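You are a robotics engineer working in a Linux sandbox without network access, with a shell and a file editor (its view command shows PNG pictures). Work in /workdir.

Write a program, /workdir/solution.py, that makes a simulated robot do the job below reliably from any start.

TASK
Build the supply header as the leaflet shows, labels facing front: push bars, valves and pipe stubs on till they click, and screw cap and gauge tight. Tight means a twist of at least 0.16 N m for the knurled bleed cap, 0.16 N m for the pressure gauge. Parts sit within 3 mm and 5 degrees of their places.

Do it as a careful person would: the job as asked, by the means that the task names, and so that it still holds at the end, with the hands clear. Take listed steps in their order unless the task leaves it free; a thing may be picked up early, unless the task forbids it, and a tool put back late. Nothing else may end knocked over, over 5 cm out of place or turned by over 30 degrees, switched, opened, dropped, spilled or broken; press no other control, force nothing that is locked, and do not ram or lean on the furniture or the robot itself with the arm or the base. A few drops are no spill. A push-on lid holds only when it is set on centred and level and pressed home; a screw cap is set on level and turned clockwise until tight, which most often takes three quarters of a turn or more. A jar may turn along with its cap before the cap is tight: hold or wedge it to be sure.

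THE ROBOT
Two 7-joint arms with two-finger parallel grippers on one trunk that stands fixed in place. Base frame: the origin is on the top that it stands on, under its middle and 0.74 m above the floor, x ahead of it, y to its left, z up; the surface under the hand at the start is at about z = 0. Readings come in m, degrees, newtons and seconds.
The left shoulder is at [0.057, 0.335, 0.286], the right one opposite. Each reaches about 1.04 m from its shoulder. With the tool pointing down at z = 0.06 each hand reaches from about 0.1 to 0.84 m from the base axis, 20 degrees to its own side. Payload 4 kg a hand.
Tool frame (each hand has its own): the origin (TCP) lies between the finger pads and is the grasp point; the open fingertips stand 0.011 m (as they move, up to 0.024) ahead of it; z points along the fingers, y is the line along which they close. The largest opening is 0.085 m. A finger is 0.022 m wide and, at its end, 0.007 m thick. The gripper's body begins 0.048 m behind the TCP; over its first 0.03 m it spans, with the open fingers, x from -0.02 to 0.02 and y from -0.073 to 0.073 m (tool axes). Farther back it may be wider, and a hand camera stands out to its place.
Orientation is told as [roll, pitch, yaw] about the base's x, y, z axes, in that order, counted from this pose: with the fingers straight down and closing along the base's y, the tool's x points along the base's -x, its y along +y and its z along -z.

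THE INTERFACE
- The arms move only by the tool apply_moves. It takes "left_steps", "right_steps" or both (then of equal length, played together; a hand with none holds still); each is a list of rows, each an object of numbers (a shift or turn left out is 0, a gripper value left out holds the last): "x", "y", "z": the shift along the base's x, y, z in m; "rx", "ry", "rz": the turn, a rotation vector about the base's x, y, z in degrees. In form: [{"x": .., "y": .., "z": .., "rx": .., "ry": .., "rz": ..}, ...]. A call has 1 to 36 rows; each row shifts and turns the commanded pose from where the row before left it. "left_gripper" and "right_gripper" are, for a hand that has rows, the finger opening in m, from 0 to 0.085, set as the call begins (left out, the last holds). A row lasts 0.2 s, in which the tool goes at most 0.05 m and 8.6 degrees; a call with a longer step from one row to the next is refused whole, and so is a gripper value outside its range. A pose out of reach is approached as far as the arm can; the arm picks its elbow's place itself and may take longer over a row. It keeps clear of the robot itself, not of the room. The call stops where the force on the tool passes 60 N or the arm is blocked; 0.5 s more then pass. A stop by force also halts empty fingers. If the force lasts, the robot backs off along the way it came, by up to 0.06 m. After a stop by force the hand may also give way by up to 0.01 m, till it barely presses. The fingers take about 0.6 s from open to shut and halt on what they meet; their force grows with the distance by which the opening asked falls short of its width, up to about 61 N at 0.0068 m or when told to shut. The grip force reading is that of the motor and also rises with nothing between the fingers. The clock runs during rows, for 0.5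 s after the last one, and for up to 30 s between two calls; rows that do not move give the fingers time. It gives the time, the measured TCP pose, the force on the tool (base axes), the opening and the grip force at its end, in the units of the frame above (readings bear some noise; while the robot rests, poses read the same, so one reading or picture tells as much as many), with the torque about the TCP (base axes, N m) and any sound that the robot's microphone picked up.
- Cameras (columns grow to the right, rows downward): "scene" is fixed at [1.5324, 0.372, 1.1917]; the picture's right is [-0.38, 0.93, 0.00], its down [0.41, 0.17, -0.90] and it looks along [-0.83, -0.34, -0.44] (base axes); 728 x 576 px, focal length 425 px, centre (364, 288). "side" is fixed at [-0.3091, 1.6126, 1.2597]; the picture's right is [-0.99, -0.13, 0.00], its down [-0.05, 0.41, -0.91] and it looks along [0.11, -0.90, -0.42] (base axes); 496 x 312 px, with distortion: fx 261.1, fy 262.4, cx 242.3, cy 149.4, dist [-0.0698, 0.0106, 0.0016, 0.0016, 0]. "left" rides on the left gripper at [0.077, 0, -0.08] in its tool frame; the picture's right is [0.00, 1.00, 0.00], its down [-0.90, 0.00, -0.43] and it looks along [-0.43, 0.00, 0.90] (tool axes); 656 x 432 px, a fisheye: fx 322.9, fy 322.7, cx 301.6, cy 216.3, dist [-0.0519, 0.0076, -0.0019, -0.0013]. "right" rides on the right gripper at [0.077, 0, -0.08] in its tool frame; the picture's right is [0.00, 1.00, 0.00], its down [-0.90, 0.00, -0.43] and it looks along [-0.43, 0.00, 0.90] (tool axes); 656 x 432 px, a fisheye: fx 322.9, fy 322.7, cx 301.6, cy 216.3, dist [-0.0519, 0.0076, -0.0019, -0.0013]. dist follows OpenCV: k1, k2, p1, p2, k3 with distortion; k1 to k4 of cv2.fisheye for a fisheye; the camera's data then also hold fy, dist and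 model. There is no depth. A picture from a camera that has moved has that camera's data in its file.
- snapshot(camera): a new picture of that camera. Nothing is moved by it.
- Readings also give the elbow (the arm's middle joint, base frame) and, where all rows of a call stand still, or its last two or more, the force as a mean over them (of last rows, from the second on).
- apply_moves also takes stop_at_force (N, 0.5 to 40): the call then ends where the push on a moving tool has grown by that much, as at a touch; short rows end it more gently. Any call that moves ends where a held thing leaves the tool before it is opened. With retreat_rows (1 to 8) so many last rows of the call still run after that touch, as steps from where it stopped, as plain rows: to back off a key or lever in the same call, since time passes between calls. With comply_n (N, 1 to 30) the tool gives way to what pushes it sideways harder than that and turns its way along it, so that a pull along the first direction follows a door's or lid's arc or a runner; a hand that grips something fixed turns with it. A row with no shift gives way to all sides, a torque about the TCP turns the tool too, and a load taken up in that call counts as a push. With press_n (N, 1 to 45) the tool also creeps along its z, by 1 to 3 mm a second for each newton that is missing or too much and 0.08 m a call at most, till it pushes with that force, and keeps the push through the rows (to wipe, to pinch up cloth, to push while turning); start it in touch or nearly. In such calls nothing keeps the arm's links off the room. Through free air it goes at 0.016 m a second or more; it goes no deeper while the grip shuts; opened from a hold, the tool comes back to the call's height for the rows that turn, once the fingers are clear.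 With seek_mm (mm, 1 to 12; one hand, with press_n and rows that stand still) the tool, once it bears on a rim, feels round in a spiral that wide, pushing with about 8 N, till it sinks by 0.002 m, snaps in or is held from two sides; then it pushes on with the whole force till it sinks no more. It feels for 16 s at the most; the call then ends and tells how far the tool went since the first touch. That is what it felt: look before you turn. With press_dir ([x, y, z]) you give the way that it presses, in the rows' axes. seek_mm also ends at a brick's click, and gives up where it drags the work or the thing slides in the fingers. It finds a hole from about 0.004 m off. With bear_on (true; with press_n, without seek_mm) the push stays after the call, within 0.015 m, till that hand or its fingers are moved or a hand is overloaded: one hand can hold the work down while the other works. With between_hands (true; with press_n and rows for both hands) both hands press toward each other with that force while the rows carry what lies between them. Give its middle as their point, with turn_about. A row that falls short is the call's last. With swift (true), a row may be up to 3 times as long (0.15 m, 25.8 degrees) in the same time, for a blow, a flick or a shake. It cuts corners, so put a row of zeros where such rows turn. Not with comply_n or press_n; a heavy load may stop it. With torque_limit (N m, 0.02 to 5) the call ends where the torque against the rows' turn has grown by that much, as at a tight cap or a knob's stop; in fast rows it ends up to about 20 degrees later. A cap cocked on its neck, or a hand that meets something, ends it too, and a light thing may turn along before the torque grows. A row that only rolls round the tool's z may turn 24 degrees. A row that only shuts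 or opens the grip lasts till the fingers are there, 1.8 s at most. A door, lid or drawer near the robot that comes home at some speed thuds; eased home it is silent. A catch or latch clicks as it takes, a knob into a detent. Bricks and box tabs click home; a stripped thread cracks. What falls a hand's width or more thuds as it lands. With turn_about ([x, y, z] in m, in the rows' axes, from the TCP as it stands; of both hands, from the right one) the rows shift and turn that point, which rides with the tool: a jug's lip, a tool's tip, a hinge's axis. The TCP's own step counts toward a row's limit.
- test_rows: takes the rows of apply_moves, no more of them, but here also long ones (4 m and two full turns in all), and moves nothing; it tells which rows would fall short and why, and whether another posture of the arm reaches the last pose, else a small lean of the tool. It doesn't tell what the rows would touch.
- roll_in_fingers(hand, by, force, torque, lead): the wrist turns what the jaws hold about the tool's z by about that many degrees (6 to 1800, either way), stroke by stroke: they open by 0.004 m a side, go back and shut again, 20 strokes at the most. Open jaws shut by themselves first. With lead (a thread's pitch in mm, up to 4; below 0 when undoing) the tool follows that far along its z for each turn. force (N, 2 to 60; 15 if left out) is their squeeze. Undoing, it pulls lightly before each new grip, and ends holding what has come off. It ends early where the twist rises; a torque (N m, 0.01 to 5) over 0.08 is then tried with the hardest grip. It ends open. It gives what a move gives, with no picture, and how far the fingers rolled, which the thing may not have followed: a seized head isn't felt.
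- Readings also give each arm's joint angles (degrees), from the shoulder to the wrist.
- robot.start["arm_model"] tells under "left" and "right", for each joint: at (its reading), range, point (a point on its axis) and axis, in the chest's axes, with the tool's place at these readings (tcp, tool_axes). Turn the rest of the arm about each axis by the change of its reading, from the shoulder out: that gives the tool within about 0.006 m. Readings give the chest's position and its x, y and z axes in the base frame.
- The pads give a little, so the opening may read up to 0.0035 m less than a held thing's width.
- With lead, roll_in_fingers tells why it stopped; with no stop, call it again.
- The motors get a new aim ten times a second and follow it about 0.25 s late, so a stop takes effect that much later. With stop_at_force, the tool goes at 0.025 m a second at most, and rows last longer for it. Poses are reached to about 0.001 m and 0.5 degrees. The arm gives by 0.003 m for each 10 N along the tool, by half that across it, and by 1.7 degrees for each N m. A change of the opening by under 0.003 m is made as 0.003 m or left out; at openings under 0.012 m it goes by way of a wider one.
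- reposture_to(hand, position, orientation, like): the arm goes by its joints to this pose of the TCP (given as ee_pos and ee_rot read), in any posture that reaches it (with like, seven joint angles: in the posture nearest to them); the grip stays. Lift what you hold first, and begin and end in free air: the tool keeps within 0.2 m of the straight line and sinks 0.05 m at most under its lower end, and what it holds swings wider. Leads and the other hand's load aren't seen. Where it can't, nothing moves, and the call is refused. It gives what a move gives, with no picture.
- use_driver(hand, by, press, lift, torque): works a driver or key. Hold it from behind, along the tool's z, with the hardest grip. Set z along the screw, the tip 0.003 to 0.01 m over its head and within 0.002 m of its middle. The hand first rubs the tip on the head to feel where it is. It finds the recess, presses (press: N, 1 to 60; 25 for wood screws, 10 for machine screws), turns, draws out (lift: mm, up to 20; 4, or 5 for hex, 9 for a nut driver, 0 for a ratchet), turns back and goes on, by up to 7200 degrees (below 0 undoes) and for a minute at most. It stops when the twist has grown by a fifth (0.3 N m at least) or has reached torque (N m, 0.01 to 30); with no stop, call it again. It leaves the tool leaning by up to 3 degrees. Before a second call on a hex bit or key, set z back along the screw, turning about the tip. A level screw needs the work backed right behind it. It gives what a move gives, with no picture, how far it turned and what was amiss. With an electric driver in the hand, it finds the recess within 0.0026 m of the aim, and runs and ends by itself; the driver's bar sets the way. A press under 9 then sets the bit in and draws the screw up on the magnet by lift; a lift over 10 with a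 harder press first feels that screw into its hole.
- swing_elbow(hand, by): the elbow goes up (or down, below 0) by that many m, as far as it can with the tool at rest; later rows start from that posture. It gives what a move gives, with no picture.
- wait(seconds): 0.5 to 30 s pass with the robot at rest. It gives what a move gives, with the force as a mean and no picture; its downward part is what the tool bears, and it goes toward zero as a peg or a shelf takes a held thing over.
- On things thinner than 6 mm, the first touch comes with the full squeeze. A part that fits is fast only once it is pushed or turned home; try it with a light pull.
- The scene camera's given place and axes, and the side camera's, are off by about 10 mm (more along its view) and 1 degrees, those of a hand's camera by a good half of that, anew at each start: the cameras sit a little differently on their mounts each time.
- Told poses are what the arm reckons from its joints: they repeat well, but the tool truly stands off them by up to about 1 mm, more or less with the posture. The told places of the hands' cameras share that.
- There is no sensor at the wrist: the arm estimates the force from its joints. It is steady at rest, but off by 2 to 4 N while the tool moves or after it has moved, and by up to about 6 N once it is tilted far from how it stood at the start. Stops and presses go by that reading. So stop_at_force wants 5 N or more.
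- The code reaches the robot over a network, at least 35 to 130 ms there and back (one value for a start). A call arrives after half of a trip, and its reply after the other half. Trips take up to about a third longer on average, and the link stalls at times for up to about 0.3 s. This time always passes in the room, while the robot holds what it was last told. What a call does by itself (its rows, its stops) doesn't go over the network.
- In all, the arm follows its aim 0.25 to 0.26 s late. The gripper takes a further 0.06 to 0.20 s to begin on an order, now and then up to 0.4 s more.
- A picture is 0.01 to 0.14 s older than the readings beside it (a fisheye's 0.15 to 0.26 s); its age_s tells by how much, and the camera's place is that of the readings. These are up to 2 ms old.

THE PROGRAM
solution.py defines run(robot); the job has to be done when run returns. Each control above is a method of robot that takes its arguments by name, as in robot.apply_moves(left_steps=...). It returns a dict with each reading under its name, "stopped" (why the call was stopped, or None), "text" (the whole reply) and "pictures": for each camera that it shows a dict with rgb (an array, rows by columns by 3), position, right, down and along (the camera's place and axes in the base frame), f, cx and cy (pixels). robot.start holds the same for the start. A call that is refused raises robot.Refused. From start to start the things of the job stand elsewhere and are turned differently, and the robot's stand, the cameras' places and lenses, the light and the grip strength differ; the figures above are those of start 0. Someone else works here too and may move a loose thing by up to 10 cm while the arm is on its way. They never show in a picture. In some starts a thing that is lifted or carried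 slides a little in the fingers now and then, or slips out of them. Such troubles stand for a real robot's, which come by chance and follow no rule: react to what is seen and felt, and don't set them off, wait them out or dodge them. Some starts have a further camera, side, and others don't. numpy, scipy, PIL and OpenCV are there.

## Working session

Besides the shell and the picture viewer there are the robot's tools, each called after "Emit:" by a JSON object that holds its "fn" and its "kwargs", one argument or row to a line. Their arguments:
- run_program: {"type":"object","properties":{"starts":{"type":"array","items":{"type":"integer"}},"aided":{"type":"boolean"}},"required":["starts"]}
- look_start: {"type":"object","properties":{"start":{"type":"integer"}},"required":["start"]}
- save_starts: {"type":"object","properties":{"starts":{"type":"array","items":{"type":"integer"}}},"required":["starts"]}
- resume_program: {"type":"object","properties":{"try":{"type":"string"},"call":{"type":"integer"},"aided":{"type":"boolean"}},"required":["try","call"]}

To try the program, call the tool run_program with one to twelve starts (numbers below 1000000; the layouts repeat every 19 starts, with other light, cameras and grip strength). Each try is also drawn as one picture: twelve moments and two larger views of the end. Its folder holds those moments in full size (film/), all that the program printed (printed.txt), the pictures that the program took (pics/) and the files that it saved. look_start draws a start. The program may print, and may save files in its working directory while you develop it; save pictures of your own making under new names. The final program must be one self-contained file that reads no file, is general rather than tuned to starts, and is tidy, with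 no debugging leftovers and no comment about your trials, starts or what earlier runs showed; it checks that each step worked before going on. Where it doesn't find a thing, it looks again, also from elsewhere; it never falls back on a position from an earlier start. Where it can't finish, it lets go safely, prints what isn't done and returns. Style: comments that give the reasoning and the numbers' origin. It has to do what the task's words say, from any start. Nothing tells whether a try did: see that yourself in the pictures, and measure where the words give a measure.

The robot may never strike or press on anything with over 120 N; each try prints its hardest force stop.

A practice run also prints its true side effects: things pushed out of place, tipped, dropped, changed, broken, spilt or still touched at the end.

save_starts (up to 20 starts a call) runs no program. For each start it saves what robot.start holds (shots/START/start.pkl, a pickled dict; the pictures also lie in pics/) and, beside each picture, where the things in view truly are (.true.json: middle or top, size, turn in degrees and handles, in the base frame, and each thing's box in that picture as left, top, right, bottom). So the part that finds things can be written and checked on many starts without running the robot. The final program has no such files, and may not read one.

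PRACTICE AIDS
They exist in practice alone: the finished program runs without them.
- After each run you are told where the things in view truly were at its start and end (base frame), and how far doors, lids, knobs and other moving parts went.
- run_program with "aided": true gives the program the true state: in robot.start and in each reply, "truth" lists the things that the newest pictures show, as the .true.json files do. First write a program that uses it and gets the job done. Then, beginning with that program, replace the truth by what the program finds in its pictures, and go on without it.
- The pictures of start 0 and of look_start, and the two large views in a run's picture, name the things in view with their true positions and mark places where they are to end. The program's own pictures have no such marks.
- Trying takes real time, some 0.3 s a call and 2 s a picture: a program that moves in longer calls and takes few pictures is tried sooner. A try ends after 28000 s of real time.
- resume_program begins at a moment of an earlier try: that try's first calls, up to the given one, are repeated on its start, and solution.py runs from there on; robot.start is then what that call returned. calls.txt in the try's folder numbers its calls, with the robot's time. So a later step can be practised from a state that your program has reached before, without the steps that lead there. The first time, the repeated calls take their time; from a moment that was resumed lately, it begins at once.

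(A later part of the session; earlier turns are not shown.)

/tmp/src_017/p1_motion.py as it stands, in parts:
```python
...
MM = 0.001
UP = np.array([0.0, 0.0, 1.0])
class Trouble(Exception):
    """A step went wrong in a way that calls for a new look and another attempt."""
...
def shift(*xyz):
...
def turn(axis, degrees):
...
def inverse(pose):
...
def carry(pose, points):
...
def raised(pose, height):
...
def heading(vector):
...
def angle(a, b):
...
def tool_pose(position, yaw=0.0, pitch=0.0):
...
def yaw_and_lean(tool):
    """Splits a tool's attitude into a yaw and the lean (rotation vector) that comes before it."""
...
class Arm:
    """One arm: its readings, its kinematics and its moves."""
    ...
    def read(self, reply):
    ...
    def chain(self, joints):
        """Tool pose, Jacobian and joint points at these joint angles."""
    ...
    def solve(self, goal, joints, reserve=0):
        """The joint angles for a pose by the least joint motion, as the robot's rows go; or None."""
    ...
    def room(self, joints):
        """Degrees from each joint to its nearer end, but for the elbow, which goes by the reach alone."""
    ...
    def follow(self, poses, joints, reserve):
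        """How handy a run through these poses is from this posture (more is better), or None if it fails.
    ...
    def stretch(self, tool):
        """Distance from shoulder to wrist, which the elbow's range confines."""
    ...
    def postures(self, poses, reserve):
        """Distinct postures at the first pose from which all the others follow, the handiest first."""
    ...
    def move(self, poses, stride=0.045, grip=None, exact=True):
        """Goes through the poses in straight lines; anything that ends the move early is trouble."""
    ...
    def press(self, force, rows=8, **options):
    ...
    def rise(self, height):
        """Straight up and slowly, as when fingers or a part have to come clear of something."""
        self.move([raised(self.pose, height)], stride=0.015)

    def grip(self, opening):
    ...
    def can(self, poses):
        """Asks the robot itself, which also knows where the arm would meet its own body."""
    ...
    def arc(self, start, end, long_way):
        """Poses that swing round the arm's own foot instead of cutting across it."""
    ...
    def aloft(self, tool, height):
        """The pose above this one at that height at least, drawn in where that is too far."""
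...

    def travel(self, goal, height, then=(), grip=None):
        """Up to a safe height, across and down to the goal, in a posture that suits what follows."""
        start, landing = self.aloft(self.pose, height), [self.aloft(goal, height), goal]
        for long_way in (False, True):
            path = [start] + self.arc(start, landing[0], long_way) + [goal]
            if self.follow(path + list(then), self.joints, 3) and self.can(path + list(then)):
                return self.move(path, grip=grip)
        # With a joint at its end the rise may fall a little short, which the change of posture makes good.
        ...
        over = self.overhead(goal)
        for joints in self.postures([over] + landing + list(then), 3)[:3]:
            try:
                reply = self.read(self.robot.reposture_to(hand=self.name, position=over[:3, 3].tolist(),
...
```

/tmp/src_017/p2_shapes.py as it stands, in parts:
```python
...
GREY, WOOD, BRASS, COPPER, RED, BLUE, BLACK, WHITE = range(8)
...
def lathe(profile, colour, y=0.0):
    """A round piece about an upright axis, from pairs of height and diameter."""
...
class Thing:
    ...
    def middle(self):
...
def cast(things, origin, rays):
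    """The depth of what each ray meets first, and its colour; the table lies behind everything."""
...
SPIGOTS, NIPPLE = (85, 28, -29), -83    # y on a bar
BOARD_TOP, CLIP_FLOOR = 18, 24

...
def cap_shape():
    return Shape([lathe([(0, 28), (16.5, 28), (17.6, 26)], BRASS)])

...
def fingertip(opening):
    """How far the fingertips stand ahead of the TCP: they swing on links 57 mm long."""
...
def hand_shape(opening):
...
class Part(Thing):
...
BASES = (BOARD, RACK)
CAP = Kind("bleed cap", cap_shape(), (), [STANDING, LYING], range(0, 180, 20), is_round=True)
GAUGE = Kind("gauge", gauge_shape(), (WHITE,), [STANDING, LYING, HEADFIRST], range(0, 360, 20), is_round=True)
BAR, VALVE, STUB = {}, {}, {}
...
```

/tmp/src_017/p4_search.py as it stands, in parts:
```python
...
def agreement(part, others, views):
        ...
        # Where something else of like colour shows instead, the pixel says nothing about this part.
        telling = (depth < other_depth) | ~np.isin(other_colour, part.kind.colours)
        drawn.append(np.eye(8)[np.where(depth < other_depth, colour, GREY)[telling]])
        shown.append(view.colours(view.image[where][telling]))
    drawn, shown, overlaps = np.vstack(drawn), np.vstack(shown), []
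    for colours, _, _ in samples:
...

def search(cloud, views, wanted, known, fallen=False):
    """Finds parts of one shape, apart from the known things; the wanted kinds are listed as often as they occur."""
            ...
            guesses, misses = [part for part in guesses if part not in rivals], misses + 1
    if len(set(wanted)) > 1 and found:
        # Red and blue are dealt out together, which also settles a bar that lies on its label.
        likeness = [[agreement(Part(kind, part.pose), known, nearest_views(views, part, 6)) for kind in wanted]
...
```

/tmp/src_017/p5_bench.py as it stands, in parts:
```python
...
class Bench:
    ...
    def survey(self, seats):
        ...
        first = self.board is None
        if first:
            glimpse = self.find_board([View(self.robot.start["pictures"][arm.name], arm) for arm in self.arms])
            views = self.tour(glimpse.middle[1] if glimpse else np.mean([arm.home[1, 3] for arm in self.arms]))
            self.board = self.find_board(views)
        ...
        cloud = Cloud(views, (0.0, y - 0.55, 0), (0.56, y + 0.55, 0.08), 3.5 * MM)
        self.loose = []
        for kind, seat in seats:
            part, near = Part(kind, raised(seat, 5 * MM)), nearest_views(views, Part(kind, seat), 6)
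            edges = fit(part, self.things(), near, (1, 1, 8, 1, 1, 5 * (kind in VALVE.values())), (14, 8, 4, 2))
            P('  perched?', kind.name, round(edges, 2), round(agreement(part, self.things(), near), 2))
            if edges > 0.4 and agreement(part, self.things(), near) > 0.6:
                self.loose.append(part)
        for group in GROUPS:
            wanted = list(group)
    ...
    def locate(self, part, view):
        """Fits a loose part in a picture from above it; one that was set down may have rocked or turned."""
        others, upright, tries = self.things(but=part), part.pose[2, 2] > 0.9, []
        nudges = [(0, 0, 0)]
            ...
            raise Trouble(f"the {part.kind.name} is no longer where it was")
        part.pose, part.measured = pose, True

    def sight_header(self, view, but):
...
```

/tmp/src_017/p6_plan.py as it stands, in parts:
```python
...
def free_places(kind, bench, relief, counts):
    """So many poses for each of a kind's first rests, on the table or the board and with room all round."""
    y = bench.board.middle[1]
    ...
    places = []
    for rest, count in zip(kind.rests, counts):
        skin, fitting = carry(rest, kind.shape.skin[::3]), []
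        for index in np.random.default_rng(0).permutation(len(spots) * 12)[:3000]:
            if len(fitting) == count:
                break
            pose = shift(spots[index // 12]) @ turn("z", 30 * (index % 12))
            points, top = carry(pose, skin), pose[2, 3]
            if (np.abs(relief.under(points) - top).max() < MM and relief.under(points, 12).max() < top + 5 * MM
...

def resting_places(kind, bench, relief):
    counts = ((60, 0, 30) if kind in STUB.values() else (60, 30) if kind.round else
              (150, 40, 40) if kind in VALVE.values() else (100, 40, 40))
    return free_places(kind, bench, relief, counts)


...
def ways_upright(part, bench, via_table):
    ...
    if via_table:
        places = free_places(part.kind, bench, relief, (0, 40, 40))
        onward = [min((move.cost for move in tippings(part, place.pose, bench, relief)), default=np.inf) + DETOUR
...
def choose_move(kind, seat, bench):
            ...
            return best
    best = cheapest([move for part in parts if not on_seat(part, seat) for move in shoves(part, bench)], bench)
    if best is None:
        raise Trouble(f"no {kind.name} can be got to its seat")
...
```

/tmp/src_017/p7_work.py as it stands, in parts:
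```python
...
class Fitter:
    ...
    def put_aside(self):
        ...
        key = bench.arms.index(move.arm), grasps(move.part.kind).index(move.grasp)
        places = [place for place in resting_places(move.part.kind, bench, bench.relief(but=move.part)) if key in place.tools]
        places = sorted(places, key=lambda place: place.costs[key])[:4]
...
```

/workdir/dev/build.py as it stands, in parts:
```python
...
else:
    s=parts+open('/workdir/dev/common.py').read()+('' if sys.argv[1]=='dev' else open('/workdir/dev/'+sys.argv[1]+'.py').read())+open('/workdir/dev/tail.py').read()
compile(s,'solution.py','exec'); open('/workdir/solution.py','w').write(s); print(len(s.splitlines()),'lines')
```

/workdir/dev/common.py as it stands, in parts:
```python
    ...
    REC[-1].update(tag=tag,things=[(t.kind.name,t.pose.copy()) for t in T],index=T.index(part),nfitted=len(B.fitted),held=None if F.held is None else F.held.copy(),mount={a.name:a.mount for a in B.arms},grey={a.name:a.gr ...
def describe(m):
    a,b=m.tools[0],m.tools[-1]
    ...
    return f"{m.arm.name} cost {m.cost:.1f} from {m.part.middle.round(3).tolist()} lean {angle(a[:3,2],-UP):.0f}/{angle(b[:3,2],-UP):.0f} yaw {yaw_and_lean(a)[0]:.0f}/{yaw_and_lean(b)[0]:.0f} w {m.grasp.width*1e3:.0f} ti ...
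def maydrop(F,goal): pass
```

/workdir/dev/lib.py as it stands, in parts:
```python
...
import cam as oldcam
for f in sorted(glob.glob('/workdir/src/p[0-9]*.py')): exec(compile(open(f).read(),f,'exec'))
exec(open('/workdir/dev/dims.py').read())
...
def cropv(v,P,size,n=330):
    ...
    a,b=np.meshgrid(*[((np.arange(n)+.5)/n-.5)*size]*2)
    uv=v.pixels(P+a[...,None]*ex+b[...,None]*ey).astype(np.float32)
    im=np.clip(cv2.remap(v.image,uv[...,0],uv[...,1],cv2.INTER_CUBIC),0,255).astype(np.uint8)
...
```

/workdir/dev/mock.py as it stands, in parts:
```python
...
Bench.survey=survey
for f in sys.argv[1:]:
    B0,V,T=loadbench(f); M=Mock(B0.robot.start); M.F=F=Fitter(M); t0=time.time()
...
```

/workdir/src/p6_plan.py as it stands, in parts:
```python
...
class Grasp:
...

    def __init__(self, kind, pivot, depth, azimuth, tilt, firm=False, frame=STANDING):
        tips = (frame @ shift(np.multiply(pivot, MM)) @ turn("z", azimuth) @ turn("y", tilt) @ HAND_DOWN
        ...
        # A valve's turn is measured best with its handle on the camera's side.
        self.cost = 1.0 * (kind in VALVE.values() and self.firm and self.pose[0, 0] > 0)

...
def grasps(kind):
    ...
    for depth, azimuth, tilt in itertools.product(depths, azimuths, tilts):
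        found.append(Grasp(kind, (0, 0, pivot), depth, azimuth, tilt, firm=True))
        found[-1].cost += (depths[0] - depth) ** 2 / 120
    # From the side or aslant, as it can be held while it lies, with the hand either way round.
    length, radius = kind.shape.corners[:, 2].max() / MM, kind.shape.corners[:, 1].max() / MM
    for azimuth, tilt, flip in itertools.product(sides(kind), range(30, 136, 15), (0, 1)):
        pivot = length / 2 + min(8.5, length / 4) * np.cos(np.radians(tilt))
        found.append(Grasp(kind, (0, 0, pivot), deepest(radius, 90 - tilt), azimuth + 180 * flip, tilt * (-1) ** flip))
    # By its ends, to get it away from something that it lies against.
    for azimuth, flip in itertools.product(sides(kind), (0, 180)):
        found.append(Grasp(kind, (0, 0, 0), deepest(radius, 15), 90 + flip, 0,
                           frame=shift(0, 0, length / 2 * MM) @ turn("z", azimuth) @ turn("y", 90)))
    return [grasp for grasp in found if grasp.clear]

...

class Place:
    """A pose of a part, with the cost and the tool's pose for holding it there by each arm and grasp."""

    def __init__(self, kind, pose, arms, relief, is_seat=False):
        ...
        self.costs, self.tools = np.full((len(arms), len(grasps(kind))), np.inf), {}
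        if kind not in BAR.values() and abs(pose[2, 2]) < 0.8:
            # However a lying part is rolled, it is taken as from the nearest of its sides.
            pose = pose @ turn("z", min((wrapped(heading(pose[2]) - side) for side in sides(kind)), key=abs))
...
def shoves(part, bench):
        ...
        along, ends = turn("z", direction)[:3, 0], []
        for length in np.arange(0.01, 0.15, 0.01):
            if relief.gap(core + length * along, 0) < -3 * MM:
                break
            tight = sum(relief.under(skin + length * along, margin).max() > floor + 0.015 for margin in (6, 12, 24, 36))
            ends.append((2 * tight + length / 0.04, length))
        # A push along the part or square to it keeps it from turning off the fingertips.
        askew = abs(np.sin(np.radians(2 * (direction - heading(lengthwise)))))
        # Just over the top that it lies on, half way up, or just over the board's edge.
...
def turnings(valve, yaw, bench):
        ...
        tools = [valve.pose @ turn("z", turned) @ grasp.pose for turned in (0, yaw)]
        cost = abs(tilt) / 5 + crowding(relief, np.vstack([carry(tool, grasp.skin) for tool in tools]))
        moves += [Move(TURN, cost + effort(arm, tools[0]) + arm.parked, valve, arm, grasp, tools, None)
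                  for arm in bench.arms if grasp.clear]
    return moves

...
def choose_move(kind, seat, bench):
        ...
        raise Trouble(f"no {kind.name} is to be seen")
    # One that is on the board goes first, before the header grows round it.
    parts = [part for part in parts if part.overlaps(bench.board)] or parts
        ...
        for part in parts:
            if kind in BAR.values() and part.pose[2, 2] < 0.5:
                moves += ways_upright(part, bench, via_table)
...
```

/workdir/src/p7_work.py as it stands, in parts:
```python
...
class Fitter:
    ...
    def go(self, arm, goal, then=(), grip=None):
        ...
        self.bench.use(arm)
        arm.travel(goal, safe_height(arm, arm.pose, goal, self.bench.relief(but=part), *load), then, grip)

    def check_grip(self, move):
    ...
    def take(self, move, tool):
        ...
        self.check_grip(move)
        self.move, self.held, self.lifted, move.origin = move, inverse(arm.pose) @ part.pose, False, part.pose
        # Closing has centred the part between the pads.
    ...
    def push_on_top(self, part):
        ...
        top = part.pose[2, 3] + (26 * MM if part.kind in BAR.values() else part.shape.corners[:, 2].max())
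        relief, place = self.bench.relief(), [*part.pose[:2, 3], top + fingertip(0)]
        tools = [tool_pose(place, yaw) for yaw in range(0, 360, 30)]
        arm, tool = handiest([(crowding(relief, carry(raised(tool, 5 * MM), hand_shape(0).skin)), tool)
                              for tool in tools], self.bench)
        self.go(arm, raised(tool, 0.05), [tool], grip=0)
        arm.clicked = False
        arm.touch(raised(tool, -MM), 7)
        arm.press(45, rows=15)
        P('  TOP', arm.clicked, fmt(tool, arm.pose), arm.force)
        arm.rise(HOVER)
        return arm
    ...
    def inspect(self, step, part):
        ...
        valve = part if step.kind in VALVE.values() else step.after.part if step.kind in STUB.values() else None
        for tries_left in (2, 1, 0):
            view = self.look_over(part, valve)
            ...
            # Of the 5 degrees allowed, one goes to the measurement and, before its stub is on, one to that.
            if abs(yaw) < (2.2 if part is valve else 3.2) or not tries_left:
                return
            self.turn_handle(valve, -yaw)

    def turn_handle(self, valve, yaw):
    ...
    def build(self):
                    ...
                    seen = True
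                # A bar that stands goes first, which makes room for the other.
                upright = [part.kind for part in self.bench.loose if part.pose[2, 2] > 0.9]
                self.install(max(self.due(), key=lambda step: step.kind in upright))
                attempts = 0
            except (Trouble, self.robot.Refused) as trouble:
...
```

```bash
cd /workdir; cat > /tmp/e1.py <<'E'
import re
def sub(f,a,b,n=1):
    p='/workdir/src/'+f; s=open(p).read(); assert s.count(a)==n,(f,a,s.count(a)); open(p,'w').write(s.replace(a,b))
# --- motion
sub('p1_motion.py','''        self.move([raised(self.pose, height)], stride=0.015)
''','''        self.move([raised(self.pose, height)], stride=0.015, exact=False)
''')
sub('p1_motion.py','''    def travel(self, goal, height, then=(), grip=None):
        """Up to a safe height, across and down to the goal, in a posture that suits what follows."""
        start, landing = self.aloft(self.pose, height), [self.aloft(goal, height), goal]
        for long_way in (False, True):
            path = [start] + self.arc(start, landing[0], long_way) + [goal]
            if self.follow(path + list(then), self.joints, 3) and self.can(path + list(then)):
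''','''    def travel(self, goal, height, then=(), grip=None, reserves=(3,)):
        """Up to a safe height, across and down to the goal, in a posture that suits what follows."""
        start, landing = self.aloft(self.pose, height), [self.aloft(goal, height), goal]
        for reserve, long_way in itertools.product(reserves, (False, True)):
            path = [start] + self.arc(start, landing[0], long_way) + [goal]
            if self.follow(path + list(then), self.joints, reserve) and self.can(path + list(then)):
''')
sub('p1_motion.py','''        for joints in self.postures([over] + landing + list(then), 3)[:3]:
''','''        onward = [over] + landing + list(then)
        for joints in (self.postures(onward, 3) or self.postures(onward, 0))[:3]:
''')
sub('p7_work.py','''        arm.travel(goal, safe_height(arm, arm.pose, goal, self.bench.relief(but=part), *load), then, grip)
''','''        # The empty hand arrives with a reserve in its joints, which it may use up once it is laden.
        arm.travel(goal, safe_height(arm, arm.pose, goal, self.bench.relief(but=part), *load), then, grip,
                   reserves=(3, 0) if part else (5,))
''')
# --- search
sub('p4_search.py','''        telling = (depth < other_depth) | ~np.isin(other_colour, part.kind.colours)
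''','''        telling = (depth < other_depth) | ~np.isin(other_colour, part.kind.colours)
        # Nor does a dial that is turned away from the light, and so is as grey as the table.
        telling &= (colour != WHITE) | (part.pose[2, 2] > 0.7)
''')
sub('p4_search.py','''def search(cloud,''','''def tell_ends(cap, others, views):
    """Turns a cap end for end if most pictures call for that, as its outline is the same either way."""
    around, radii = np.meshgrid(np.radians(range(0, 360, 20)), np.arange(3, 12.1, 0.5))
    face = np.stack([radii * np.cos(around), radii * np.sin(around), np.full(radii.shape, CAP_HEIGHT)], axis=-1) * MM
    flipped, votes = cap.pose @ shift(0, 0, CAP_HEIGHT * MM) @ HEADFIRST, 0
    for view, (pose, side) in itertools.product(views, ((cap.pose, 1), (flipped, -1))):
        points, eye = carry(pose, face).reshape(-1, 3), view.pose[:3, 3]
        (seen, where), distance = view.find(points), np.linalg.norm(points - eye, axis=1)
        if (seen.all() and angle(eye - cap.middle, pose[:3, 2]) < 60
                and (cast(others, eye, (points - eye) / distance[:, None])[0] > distance).all()):
            light = np.log(view.image[where].sum(axis=1) + 10).reshape(radii.shape)
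            # The wall of the bore (13 mm wide) is darker than the rim by 0.2 at least; the closed end is even to 0.1.
            contrast = np.median(light[radii[:, 0] > 8.9].mean(axis=0) - light[radii[:, 0] < 7.6].min(axis=0))
            votes += side * np.sign(contrast - 0.15)
            P('      ends', side, round(contrast, 2))
    if votes > 0:
        cap.pose = flipped


def search(cloud,''')
sub('p4_search.py','''    if len(set(wanted)) > 1 and found:
''','''    if wanted == [CAP] and found:
        tell_ends(found[0], known, nearest_views(views, found[0], 9))
    if len(set(wanted)) > 1 and found:
''')
sub('p2_shapes.py','''lathe([(0, 28), (16.5, 28), (17.6, 26)], BRASS)''','''lathe([(0, 28), (16.5, 28), (CAP_HEIGHT, 26)], BRASS)''')
sub('p2_shapes.py','''BOARD_TOP, CLIP_FLOOR = 18, 24''','''BOARD_TOP, CLIP_FLOOR, CAP_HEIGHT = 18, 24, 17.6''')
# --- bench
sub('p5_bench.py','''        self.loose = []
        for kind, seat in seats:
            part, near = Part(kind, raised(seat, 5 * MM)), nearest_views(views, Part(kind, seat), 6)
            edges = fit(part, self.things(), near, (1, 1, 8, 1, 1, 5 * (kind in VALVE.values())), (14, 8, 4, 2))
            P('  perched?', kind.name, round(edges, 2), round(agreement(part, self.things(), near), 2))
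            if edges > 0.4 and agreement(part, self.things(), near) > 0.6:
                self.loose.append(part)
''','''        self.loose, perched = [], []
        for kind, seat in seats:
            part, near = Part(kind, raised(seat, 5 * MM)), nearest_views(views, Part(kind, seat), 6)
            edges = fit(part, self.things(), near, (1, 1, 8, 1, 1, 5 * (kind in VALVE.values())), (14, 8, 4, 2))
            P('  perched?', kind.name, round(edges, 2), round(agreement(part, self.things(), near), 2))
            if edges > 0.4 and agreement(part, self.things(), near) > 0.6:
                (perched if kind is CAP else self.loose).append(part)
''')
sub('p5_bench.py','''        if first:
            calibrate(self.things(), views, (3, 2))
''','''        # A bare nipple looks much like a cap, so one that is seen there counts only if there is no other.
        if not any(part.kind is CAP for part in self.loose):
            self.loose += perched
        if first:
            calibrate(self.things(), views, (3, 2))
''')
sub('p5_bench.py','''        part.pose, part.measured = pose, True
''','''        part.pose = pose
        if part.kind is CAP and not part.measured:
            tell_ends(part, others, [view])
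        part.measured = True
''')
sub('p5_bench.py','''self.things(but=part), part.pose[2, 2] > 0.9, []''','''self.things(but=part), abs(part.pose[2, 2]) > 0.9, []''')
# --- plan
sub('p6_plan.py','''    def __init__(self, kind, pivot, depth, azimuth, tilt, firm=False, frame=STANDING):''','''    def __init__(self, kind, pivot, depth, azimuth, tilt, firm=False, frame=STANDING, cost=0.0):''')
sub('p6_plan.py','''        self.cost = 1.0 * (kind''','''        self.cost = cost + (kind''')
sub('p6_plan.py','''        found.append(Grasp(kind, (0, 0, pivot), depth, azimuth, tilt, firm=True))
        found[-1].cost += (depths[0] - depth) ** 2 / 120
''','''        found.append(Grasp(kind, (0, 0, pivot), depth, azimuth, tilt, firm=True, cost=(depths[0] - depth) ** 2 / 120))
''')
sub('p6_plan.py','''min(8.5, length / 4)''','''min(8.5, length / 2.5)''')
sub('p6_plan.py','''    # By its ends, to get it away from something that it lies against.
    for azimuth, flip in itertools.product(sides(kind), (0, 180)):
        found.append(Grasp(kind, (0, 0, 0), deepest(radius, 15), 90 + flip, 0,
                           frame=shift(0, 0, length / 2 * MM) @ turn("z", azimuth) @ turn("y", 90)))
''','''    # To get it away from something that it lies against: near one end, or across both ends.
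    for azimuth, tilt, flip, pivot in itertools.product(sides(kind), (60, 90, 120), (0, 1), (9, length - 9)):
        if length > 50:
            found.append(Grasp(kind, (0, 0, pivot), deepest(radius, 90 - tilt), azimuth + 180 * flip,
                               tilt * (-1) ** flip, cost=4))
    for azimuth, flip, aside in itertools.product(sides(kind), (0, 180), (0, 0.9, -0.9)):
        found.append(Grasp(kind, (0, aside * radius, 0), deepest(radius, 15), 90 + flip, 0, cost=3 * abs(aside),
                           frame=shift(0, 0, length / 2 * MM) @ turn("z", azimuth) @ turn("y", 90)))
''')
sub('p6_plan.py','''class Place:
''','''def squared(kind, pose):
    """A bar that has come to rest rolled is turned onto its nearest face as the pads close on it."""
    if kind not in BAR.values():
        return pose
    axis, roll = shift(0, 0, 13 * MM), heading(pose[2, [2, 0]])
    return pose @ axis @ turn("y", (roll + 45) % 90 - 45) @ inverse(axis)


class Place:
''')
sub('p6_plan.py','''        if kind not in BAR.values() and abs(pose[2, 2]) < 0.8:
''','''        pose = squared(kind, pose)
        if kind not in BAR.values() and abs(pose[2, 2]) < 0.8:
''')
sub('p6_plan.py','''        for length in np.arange(0.01, 0.15, 0.01):
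            if relief.gap(core + length * along, 0) < -3 * MM:
                break
            tight = sum(relief.under(skin + length * along, margin).max() > floor + 0.015 for margin in (6, 12, 24, 36))
            ends.append((2 * tight + length / 0.04, length))
''','''        for length in np.arange(0.01, 0.15, 0.01):
            if relief.gap(core + length * along, 0) < -3 * MM:
                break
            tight = sum(relief.under(skin + length * along, margin).max() > floor + 0.015 for margin in (6, 12, 24, 36))
            taking = Place(part.kind, shift(length * along) @ part.pose, bench.arms, relief).costs.min()
            ends.append((min(taking, 2 * DETOUR) + tight + length / 0.04, length))
''')
sub('p6_plan.py','''        cost = abs(tilt) / 5 + crowding(relief, np.vstack([carry(tool, grasp.skin) for tool in tools]))
''','''        cost = abs(tilt) / 5 + crowding(relief, np.vstack([carry(tool, grasp.skin) for tool in tools]))
        # A pad that closes right over the handle tends to pull the valve square to itself.
        cost += 2 * DETOUR * (abs(azimuth % 180 - 90) < 40)
''')
sub('p6_plan.py','''    # One that is on the board goes first''','''    if Place(kind, seat, bench.arms, Relief([bench.board] + bench.fitted), is_seat=True).costs.min() == np.inf:
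        raise Trouble(f"no hand gets at the seat of the {kind.name}")
    # One that is on the board goes first''')
sub('p6_plan.py','''part.pose[2, 2] < 0.5:''','''squared(kind, part.pose)[2, 2] < 0.5:''')
# --- work
sub('p7_work.py','''        self.move, self.held, self.lifted, move.origin = move,''','''        part.pose = squared(part.kind, part.pose)
        self.move, self.held, self.lifted, move.origin = move,''')
sub('p7_work.py','''        tools = [tool_pose(place, yaw) for yaw in range(0, 360, 30)]
        arm, tool = handiest([(crowding(relief, carry(raised(tool, 5 * MM), hand_shape(0).skin)), tool)
                              for tool in tools], self.bench)
''','''        choices = []
        for yaw, pitch in itertools.product(range(0, 360, 30), (0, 15, -15, 30, -30)):
            # Of leaning fingertips, the lower edge (11 mm from their middle) comes onto the part's middle.
            tool = tool_pose(place, yaw, pitch) @ shift(-11 * MM * np.sign(pitch), 0, -fingertip(0))
            choices.append((abs(pitch) / 5 + crowding(relief, carry(raised(tool, 5 * MM), hand_shape(0).skin)), tool))
        arm, tool = handiest(choices, self.bench)
''')
sub('p7_work.py','''[*part.pose[:2, 3], top + fingertip(0)]''','''[*part.pose[:2, 3], top]''')
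sub('p7_work.py','''        arm.press(45, rows=15)
        P('  TOP', arm.clicked, fmt(tool, arm.pose), arm.force)
''','''        for force in (30, 45):
            if not arm.clicked:
                arm.press(force, rows=15)
                P('  TOP', force, arm.clicked, fmt(tool, arm.pose), arm.force)
''')
sub('p7_work.py','''        for tries_left in (2, 1, 0):''','''        for tries_left in (3, 2, 1, 0):''')
sub('p7_work.py','''            if abs(yaw) < (2.2 if part is valve else 3.2) or not tries_left:
                return
            self.turn_handle(valve, -yaw)
''','''            if abs(yaw) < (2.2 if part is valve else 3.2):
                return
            if tries_left:
                self.turn_handle(valve, -yaw)
        print(f"A {valve.kind.name} stays turned by {yaw:.0f} degrees.")
''')
sub('p7_work.py','''                # A bar that stands goes first, which makes room for the other.
                upright = [part.kind for part in self.bench.loose if part.pose[2, 2] > 0.9]
                self.install(max(self.due(), key=lambda step: step.kind in upright))
''','''                # The higher bar goes first: it stands, or it lies on the board or on the other, and so makes room.
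                levels = {part.kind: round(part.middle[2] / 0.006) for part in self.bench.loose}
                self.install(max(self.due(), key=lambda step: levels.get(step.kind, 0)))
''')
E
python3 /tmp/e1.py; export OMP_NUM_THREADS=1 OPENBLAS_NUM_THREADS=1; python3 /tmp/t16.py; python3 - <<'E'
exec(open('/workdir/dev/lib.py').read())
for p in (15,-15):
    t=tool_pose([0,0,0],0,p)@shift(-11*MM*np.sign(p),0,-fingertip(0)); print(carry(t,hand_shape(0).skin)[:,2].min())
E
python3 /tmp/v3.py 017 152:860:159,237,8 144:2000:316,-278,8 167:200:336,-155,21 149:1600:478,150,8 149:1240:470,117,8 142:1920:286,391,26 134:2690:250,402,54 155:2200:260,408,36 155:2400:268,382,36 162:200:364,104,37 154:180:283,393,31 139:200:222,64,40
```

```text
red bar 30 10 [np.float64(26.2)] 872
red valve 324 120 [np.float64(26.9), np.float64(27.0), np.float64(35.7), np.float64(54.0)] 892
red stub 41 7 [np.float64(14.9), np.float64(16.7), np.float64(70.8)] 884
bleed cap 23 1 [np.float64(17.6), np.float64(27.8)] 894
gauge 23 1 [np.float64(34.9), np.float64(41.6)] 912
45 [(True, np.float64(15.1)), (True, np.float64(15.1)), (True, np.float64(15.1)), (True, np.float64(15.1))]
52 [(True, np.float64(15.1)), (True, np.float64(15.1)), (True, np.float64(15.1)), (True, np.float64(15.1))]
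58 [(True, np.float64(15.1)), (True, np.float64(15.1)), (True, np.float64(15.1)), (True, np.float64(15.1))]
70 [(True, np.float64(15.1)), (True, np.float64(15.1)), (True, np.float64(15.1)), (True, np.float64(15.1))]
-45 [(True, np.float64(15.1)), (True, np.float64(15.1)), (True, np.float64(15.1)), (True, np.float64(15.1))]
-70 [(True, np.float64(15.1)), (True, np.float64(15.1)), (True, np.float64(15.1)), (True, np.float64(15.1))]
-0.0056940189922554535
-0.0056940189922554535
152 red stub [0.16  0.237 0.009] grasps here [1 0] [14.1  inf]
    right cost 36.6 from [0.16, 0.237, 0.009] lean 0/0 yaw 126/-90 w 17 tip 62 to [0.41, 0.24, 0.01] up 0
    8 s
144 red stub [ 0.316 -0.278  0.008] grasps here [0 0] [inf inf]
    no red stub can be got to its seat
    7 s
167 gauge [ 0.336 -0.155  0.021] grasps here [0 0] [inf inf]
    right cost 9.3 SHOVE from [0.336, -0.155, 0.021] lean 20 yaw -165 at [ 333. -114.   48.] by [  30. -110.    0.]
    3 s
149 red stub [0.478 0.15  0.007] grasps here [1 1] [2.4 2.5]
    left cost 23.4 from [0.478, 0.15, 0.007] lean 2/0 yaw -2/150 w 71 tip 35 to [0.39, 0.37, 0.01] up 0
    7 s
149 red stub [0.47  0.117 0.008] grasps here [1 1] [5.2 6.4]
    right cost 26.8 from [0.47, 0.117, 0.008] lean 2/15 yaw -14/-180 w 71 tip 35 to [0.43, 0.11, 0.01] up 0
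    5 s
142 blue stub [0.286 0.391 0.028] grasps here [0 0] [inf inf]
    no blue stub can be got to its seat
    5 s
134 blue stub [0.25  0.403 0.054] grasps here [0 0] [inf inf]
    no blue stub can be got to its seat
    12 s
155 blue valve [0.26  0.408 0.036] grasps here [0 0] [inf inf]
    left cost 22.5 SHOVE from [0.26, 0.408, 0.036] lean 20 yaw -75 at [246. 458.  66.] by [  9. -33.   0.]
    11 s
155 blue valve [0.268 0.382 0.036] grasps here [0 0] [inf inf]
    no blue valve can be got to its seat
    7 s
162 red bar [0.363 0.102 0.037] grasps here [ 8 10] [0.8 0.9]
    right cost 11.5 from [0.363, 0.102, 0.037] lean 10/0 yaw 94/-90 w 26 tip 13 to [0.1, 0.08, 0.01] up 0
    3 s
154 blue bar [0.285 0.392 0.032] grasps here [4 4] [2.7 2.8]
    left cost 14.8 from [0.285, 0.392, 0.032] lean 15/15 yaw 89/-150 w 26 tip 13 to [0.32, 0.72, 0.01] up 0
    4 s
139 blue bar [0.222 0.064 0.04 ] grasps here [10  6] [0.8 0.7]
    left cost 8.6 from [0.222, 0.064, 0.04] lean 0/0 yaw 114/-120 w 26 tip 13 to [0.37, -0.09, 0.01] up 0
    4 s
```

```bash
cd /workdir; cat > /tmp/e2.py <<'E'
exec(open('/tmp/e1.py').read().split('# --- motion')[0])
sub('p7_work.py','shift(-11 * MM * np.sign(pitch)','shift(11 * MM * np.sign(pitch)')
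sub('p6_plan.py','''    if Place(kind, seat, bench.arms, Relief([bench.board] + bench.fitted), is_seat=True).costs.min() == np.inf:
        raise Trouble(f"no hand gets at the seat of the {kind.name}")
''','')
sub('p6_plan.py','''    best = cheapest([move for part in parts if not on_seat(part, seat) for move in shoves(part, bench)], bench)
''','''    # Shoving is of no use if it is the seat that no hand gets at.
    parts = [part for part in parts if not on_seat(part, seat)
             and Place(kind, seat, bench.arms, bench.relief(but=part), is_seat=True).costs.min() < np.inf]
    best = cheapest([move for part in parts for move in shoves(part, bench)], bench)
''')
E
python3 /tmp/e2.py; grep -h TROUBLE runs/01[4-6]_*/log.txt | cut -c8-70 | sed 's/[0-9.\[-]*//g' | sort | uniq -c | sort -rn; grep -H "no longer" runs/01[4-7]_*/log.txt | cut -c6-110 | grep -v gauge
cat > /tmp/c2.py <<'E'
exec(open('/workdir/dev/lib.py').read())
src=open('/workdir/dev/common.py').read(); exec(src[src.index('def describe'):src.index('def maydrop')])
def P(*a):
    if a[0].strip()=='ends': print(a[1:],end='')
for st,t in ((134,900),(155,800),(167,1000),(144,900),(142,500)):
    B,V,seats,e=surveyat('017',st,t); y=B.board.middle[1]
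    known=[p for p in B.things() if p.kind is not CAP]; B.loose=[p for p in B.loose if p.kind is not CAP]
    c=Cloud(V,(0.0,y-.55,0),(0.56,y+.55,0.08),0.0035); q=search(c,V,[CAP],known,True); print('\n',st,q[0].middle.round(3),q[0].pose[2,2].round(2))
    B.loose+=q; B.clutter=carve(V,B.things())
    for i in range(4):
        try: m=choose_move(CAP,seats[0][1],B)
        except Trouble as x: print(x); break
        print('   ',describe(m))
        if m.how in(FIT,SHOVE): break
        m.part.pose=m.goal
E
export OMP_NUM_THREADS=1 OPENBLAS_NUM_THREADS=1; python3 /tmp/c2.py
```

```text
      5 TROUBLE no red valve can be got to its seat
      5 TROUBLE no blue valve can be got to its seat
      4 TROUBLE no red bar can be got to its seat
      3 TROUBLE the blue valve is no longer where it was
      3 TROUBLE right arm: no way to   ]
      3 TROUBLE left arm: stopped in row  (left hand): the held thing 
      2 TROUBLE the red bar cannot be made out in the fingers
      2 TROUBLE the fingers met something on the way down to the blue b
      2 TROUBLE the blue valve is not down on its seat
      2 TROUBLE right arm: stopped in row  (right hand): the held thin
      2 TROUBLE no red bar is to be seen
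      2 TROUBLE left arm: stopped in row  (left hand): the held thing
      2 TROUBLE left arm: no way to   ]
      2 TROUBLE left arm: a pose was out of reach
      1 TROUBLE the red stub does not go in
      1 TROUBLE the red bar is no longer where it was
      1 TROUBLE the fingers met something on the way down to the red ba
      1 TROUBLE the blue valve is not in the fingers as it should be
      1 TROUBLE the blue bar is no longer where it was
      1 TROUBLE the bleed cap is not down on its seat
      1 TROUBLE right arm: no way to    ]
      1 TROUBLE no blue valve is to be seen
      1 TROUBLE left arm: no way to     ]
014_start118/log.txt: 147.6 TROUBLE the blue bar is no longer where it was
016_start133/log.txt:1115.6 TROUBLE the blue valve is no longer where it was
016_start133/log.txt:1235.6 TROUBLE the blue valve is no longer where it was
016_start133/log.txt:1340.0 TROUBLE the blue valve is no longer where it was
016_start147/log.txt: 102.6 TROUBLE the red bar is no longer where it wasTraceback (most recent call last):
  File "/tmp/c2.py", line 6, in <module>
    B,V,seats,e=surveyat('017',st,t); y=B.board.middle[1]
                ~~~~~~~~^^^^^^^^^^^^
  File "<string>", line 121, in surveyat
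  File "<string>", line 103, in loadat
  File "<string>", line 99, in make
  File "/workdir/src/p5_bench.py", line 24, in __init__
    self.arms = Arm(robot, "right"), Arm(robot, "left")
                ~~~^^^^^^^^^^^^^^^^
  File "/workdir/src/p1_motion.py", line 128, in __init__
    self.read(robot.start)
    ~~~~~~~~~^^^^^^^^^^^^^
  File "/workdir/src/p1_motion.py", line 142, in read
    P(setattr(self, 'force', np.array(reply.get(self.name + "_mean force", reply[self.name + "_wrist_force"]))))
    ~^^^^^^^^^^^^^^^^^^^^^^^^^^^^^^^^^^^^^^^^^^^^^^^^^^^^^^^^^^^^^^^^^^^^^^^^^^^^^^^^^^^^^^^^^^^^^^^^^^^^^^^^^^^
  File "/tmp/c2.py", line 4, in P
    if a[0].strip()=='ends': print(a[1:],end='')
       ^^^^^^^^^^
AttributeError: 'NoneType' object has no attribute 'strip'
```

```bash
cd /workdir; sed -i "s/if a\[0\].strip()=='ends'/if str(a[0]).strip()=='ends'/" /tmp/c2.py; export OMP_NUM_THREADS=1 OPENBLAS_NUM_THREADS=1; python3 /tmp/c2.py | sed 's/np.float32//g'
```

```text
(1, (0.71))(1, (0.34))(1, (0.45))(1, (0.73))(1, (1.14))(1, (0.93))(1, (1.5))(1, (1.13))
 134 [0.302 0.227 0.009] -1.0
    right cost 27.6 from [0.302, 0.227, 0.009] lean 45/45 yaw 106/-180 w 28 tip 8 to [0.36, 0.12, 0.01] up 0
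    left cost 14.5 from [0.37, 0.12, 0.014] lean 45/45 yaw -180/90 w 28 tip 10 to [0.37, 0.12, 0.0] up 1
    left cost 2.7 from [0.37, 0.12, 0.009] lean 0/0 yaw 150/-180 w 28 tip 2 seat
(1, (0.39))(1, (0.6))(1, (0.36))(1, (0.43))(1, (0.25))(1, (0.67))(1, (0.89))
 155 [0.309 0.044 0.009] -1.0
    left cost 24.8 from [0.309, 0.044, 0.009] lean 45/45 yaw 164/-120 w 28 tip 8 to [0.37, 0.07, 0.01] up 0
    left cost 13.6 from [0.37, 0.08, 0.014] lean 45/45 yaw 60/180 w 28 tip 10 to [0.35, 0.08, 0.0] up 1
    left cost 2.3 from [0.35, 0.08, 0.009] lean 0/0 yaw 135/150 w 28 tip 2 seat
(1, (0.45))(1, (0.88))(1, (0.42))(1, (0.88))(1, (0.94))(1, (0.74))(1, (1.38))(1, (1.41))
 167 [ 0.325 -0.159  0.009] -1.0
no bleed cap can be got to its seat
(1, (0.36))(1, (0.23))(1, (0.53))(1, (0.7))(1, (0.52))(1, (0.58))(1, (1.36))(1, (1.06))(1, (1.17))
 144 [ 0.379 -0.07   0.009] -1.0
    right cost 27.0 from [0.379, -0.07, 0.009] lean 45/45 yaw 120/120 w 28 tip 8 to [0.37, -0.15, 0.01] up 0
    right cost 15.0 from [0.37, -0.16, 0.014] lean 45/45 yaw -60/165 w 28 tip 10 to [0.37, -0.16, 0.0] up 1
    right cost 2.2 from [0.37, -0.16, 0.009] lean 0/0 yaw -150/-120 w 28 tip 2 seat
(1, (0.02))(1, (0.01))(1, (0.0))(1, (0.02))(1, (0.02))(1, (0.0))(1, (-0.01))
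 142 [0.334 0.235 0.009] 1.0
    left cost 4.5 from [0.334, 0.235, 0.009] lean 0/0 yaw 91/180 w 28 tip 2 seat
```

```bash
cd /workdir; export OMP_NUM_THREADS=1 OPENBLAS_NUM_THREADS=1; L=$(ls -d runs/*/found.pkl | xargs -n1 dirname); A=$(echo $L | cut -d' ' -f1-10); B=$(echo $L | cut -d' ' -f11-); (python3 dev/mock.py $A > /tmp/m1.txt 2>&1 &  python3 dev/mock.py $B > /tmp/m2.txt 2>&1; wait); cat /tmp/m1.txt /tmp/m2.txt | cut -c1-300
```

```text
Traceback (most recent call last):
  File "/workdir/dev/mock.py", line 55, in <module>
    B0,V,T=loadbench(f); M=Mock(B0.robot.start); M.F=F=Fitter(M); t0=time.time()
           ~~~~~~~~~^^^
  File "<string>", line 86, in loadbench
FileNotFoundError: [Errno 2] No such file or directory: 'runs/011_start101/rec.pkl'
123 0.4 cpu 36 sim 592 bL bL gR cL vL vL vL sL vLU vLU vLU sL sL vLU vL vL vLS RPl!LOAD vLS vL RPl sL sL sL
124 0.1 cpu 17 sim 603 bL bLT bL gR cR vL RPl vL vL sL sL sL vLU vLU vLU vL vLU vLU vL vL RPl sL vLU sL sL RPl
118 0.3 cpu 14 sim 495 bL bR gR cR vL RPl vL vL sL RPl sL sL vL vL vL RPl sL RPl sL vLU sL
130 0.2 cpu 47 sim 686 bL bR gR cR vL RPl vLU vLU vL vLU vLU vLS RPl!LOAD vLS vL sL vLU vLU vLU sL sL vL vL vLS vL sL vLU sL RPl sL
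133 0.3 cpu 31 sim 609 bL bR RPl gR cR vL vL vLU vLU vL sL sL sL vL vL vLU vLS vLS RPl vL RPl sL sL vLU sL vLU
145 0.3 cpu 49 sim 688 bL bR gR cR vL vLU vL vLS RPl vL RPl sL vLU vLU sL vLU sL vL vL vLS vLS vL RPl sL sL vLU vLU sL vLU
146 0.3 cpu 25 sim 532 bL bR RPl gR cR vL RPl vL vL sL sL RPl sL vL vL vLS vLS vL sL RPl sL sL vLU
147 0.4 cpu 22 sim 566 bL bL gR cL vL vL vLU vLU vLS vL sL sL RPl sL vL vL RPl vL sL RPl sL vLU vLU sL
148 0.05 cpu 41 sim 608 bL bL gR RPl cR vL vL vLS vLS vL sL sL sL vL vL vLU vLU vLS vR sL vLU sL sL
A blue valve stays turned by 5 degrees.
150 0.3 cpu 39 sim 623 bL bR gR cR vL vL vLS RPl vL RPl sL sL sL vLU vL vL vLU vLS RPl vL RPl sL RPl sL RPl vLU sL vLU vLU vLU
151 0.4 cpu 10 sim 562 bL bL gR cL vL vL vL sL vLU vLU sL sL vL vL vL vLU vLU sL sL vLU sL
```

```bash
cd /workdir; cat > /tmp/e3.py <<'E'
exec(open('/tmp/e1.py').read().split('# --- motion')[0])
sub('p2_shapes.py','''cap_shape(), (), [STANDING, LYING], range''','''cap_shape(), (), [STANDING, LYING, HEADFIRST], range''')
sub('p6_plan.py','''    # To get it away from something that it lies against: near''','''    # Upside down, by its foot.
    found += [Grasp(kind, (0, 0, 7), 6, 0, tilt) for tilt in (165, 180, 195) if kind not in STUB.values()]
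    # To get it away from something that it lies against: near''')
sub('p6_plan.py','''    """So many poses for each of a kind's first rests, on''','''    """So many poses for each of a kind's rests, given by its index, on''')
sub('p6_plan.py','''    for rest, count in zip(kind.rests, counts):
        skin, fitting = carry(rest, kind.shape.skin[::3]), []
''','''    for index, count in counts.items():
        rest, fitting = kind.rests[index], []
        skin = carry(rest, kind.shape.skin[::3])
''')
sub('p6_plan.py','''        for index in np.random.default_rng(0).permutation(len(spots) * 12)[:3000]:
            if len(fitting) == count:
                break
            pose = shift(spots[index // 12]) @ turn("z", 30 * (index % 12))
''','''        for choice in np.random.default_rng(0).permutation(len(spots) * 12)[:3000]:
            if len(fitting) == count:
                break
            pose = shift(spots[choice // 12]) @ turn("z", 30 * (choice % 12))
''')
sub('p6_plan.py','''def resting_places(kind, bench, relief):
    counts = ((60, 0, 30) if kind in STUB.values() else (60, 30) if kind.round else
              (150, 40, 40) if kind in VALVE.values() else (100, 40, 40))
    return free_places(kind, bench, relief, counts)
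''','''def resting_places(part, bench, relief):
    """Places to set a part down: standing, lying and, if that is how it is now, upside down."""
    kind = part.kind
    counts = ({0: 60, 2: 30} if kind in STUB.values() else {0: 60, 1: 30} if kind.round else
              {0: 150 if kind in VALVE.values() else 100, 1: 40, 2: 40})
    if part.pose[2, 2] < -0.9:
        counts[-1] = 30
    return free_places(kind, bench, relief, counts)
''')
sub('p6_plan.py','resting_places(kind, bench, relief)','resting_places(part, bench, relief)')
sub('p6_plan.py','relief, (0, 40, 40))','relief, {1: 40, 2: 40})')
sub('p7_work.py','resting_places(move.part.kind,','resting_places(move.part,')
E
python3 /tmp/e3.py; sed -i 's/for st,t in ((134,900),(155,800),(167,1000),(144,900),(142,500))/for st,t in ((167,1000),(142,500))/' /tmp/c2.py; cat >> /tmp/c2.py <<'E'
    heightmap(B.relief(),y,f'/tmp/h{st}.png')
E
export OMP_NUM_THREADS=1 OPENBLAS_NUM_THREADS=1; python3 /tmp/c2.py | sed 's/np.float32//g'
cat > /tmp/m3.py <<'E'
s=open('/workdir/dev/mock.py').read().replace("for f in sys.argv[1:]:","""
_t=Arm.travel
def travel(a,goal,height,then=(),grip=None,reserves=(3,)):
    if len(reserves)>1:
        st,la=a.aloft(a.pose,height),a.aloft(goal,height); ok=False; o=[]
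        for lw in(0,1):
            path=[st]+a.arc(st,la,lw)+[goal]; ok|=bool(a.follow(path+list(then),a.joints,0))
            q=a.joints; r=[]
            for p in path:
                q=a.solve(p,q)
                if q is None: r.append('X'); break
                e,w=a.chain(q)[2][[3,5]]-a.shoulder; r.append((round(a.room(q).min()),round(angle(np.cross(w,e),np.cross(w,UP))),round(a.stretch(p),3)))
            o.append(r)
        if not ok:
            print('h',height,'plan h',M.last.path[1][2,3],describe0(M.last),np.degrees(a.joints).round()); print(o[0]);print(o[1])
            print([(p[:3,3].round(2).tolist(),round(yaw_and_lean(p)[0])) for p in M.last.path]);print([(p[:3,3].round(2).tolist(),round(yaw_and_lean(p)[0])) for p in (a.pose,st,la,goal)])
    return _t(a,goal,height,then,grip,reserves)
Arm.travel=travel
src=open('/workdir/dev/common.py').read(); exec(src[src.index('def describe'):src.index('def maydrop')].replace('def describe','def describe0'))
for f in sys.argv[1:]:""")
exec(s)
E
python3 /tmp/m3.py runs/013_start123 runs/015_start130 | sed 's/np.float64//g'
```

```text
(-1, (0.45))(-1, (0.9))(-1, (0.42))(-1, (0.88))(-1, (1.01))(-1, (0.7))(-1, (1.38))(-1, (1.41))
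 167 [ 0.325 -0.158  0.009] -1.0
no bleed cap can be got to its seat
(-1, (0.01))(-1, (0.01))(-1, (0.01))(-1, (0.02))(-1, (0.02))(-1, (0.0))(-1, (-0.01))
 142 [0.333 0.235 0.009] 1.0
    left cost 7.4 from [0.333, 0.235, 0.009] lean 0/0 yaw 102/180 w 28 tip 2 seat
h 0.16111796540751971 plan h 0.16111796540751977 left cost 23.8 from [0.128, 0.502, 0.012] lean 30/30 yaw -54/-180 w 36 tip 26 to [0.22, 0.62, 0.01] up 0 [ 40. -54. 118. 134.  36.  46. -77.]
[(54, 48, (0.336)), (47, 50, (0.366)), (40, 53, (0.393)), (33, 55, (0.415)), (27, 58, (0.432)), (22, 60, (0.442)), (17, 62, (0.447)), (14, 64, (0.444)), (11, 66, (0.436)), (19, 67, (0.413))]
[(54, 48, (0.336)), (61, 45, (0.32)), (69, 42, (0.299)), (78, 39, (0.273)), 'X']
[([0.12, 0.51, 0.03], -54), ([0.12, 0.51, 0.16], -54), ([0.13, 0.53, 0.16], -69), ([0.14, 0.54, 0.16], -85), ([0.15, 0.55, 0.16], -101), ([0.16, 0.57, 0.16], -117), ([0.17, 0.58, 0.16], -133), ([0.18, 0.59, 0.16], -148), ([0.19, 0.61, 0.16], -164), ([0.2, 0.62, 0.16], -180), ([0.2, 0.62, 0.03], -180)]
[([0.12, 0.51, 0.06], -54), ([0.12, 0.51, 0.16], -54), ([0.2, 0.62, 0.16], -180), ([0.2, 0.62, 0.06], -180)]
123 0.4 cpu 37 sim 592 bL bL gR cL vL vL vL sL vLU vLU vLU sL sL vLU vL vL vLS RPl!LOAD vLS vL RPl sL sL sL
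130 0.2 cpu 46 sim 644 bL bR gR cR vL RPl vL vLS vLS RPl vL sL sL sL vLU vLU vLU vL vLU vLU vL vLS vL sL RPl vLU sL sL RPl
```

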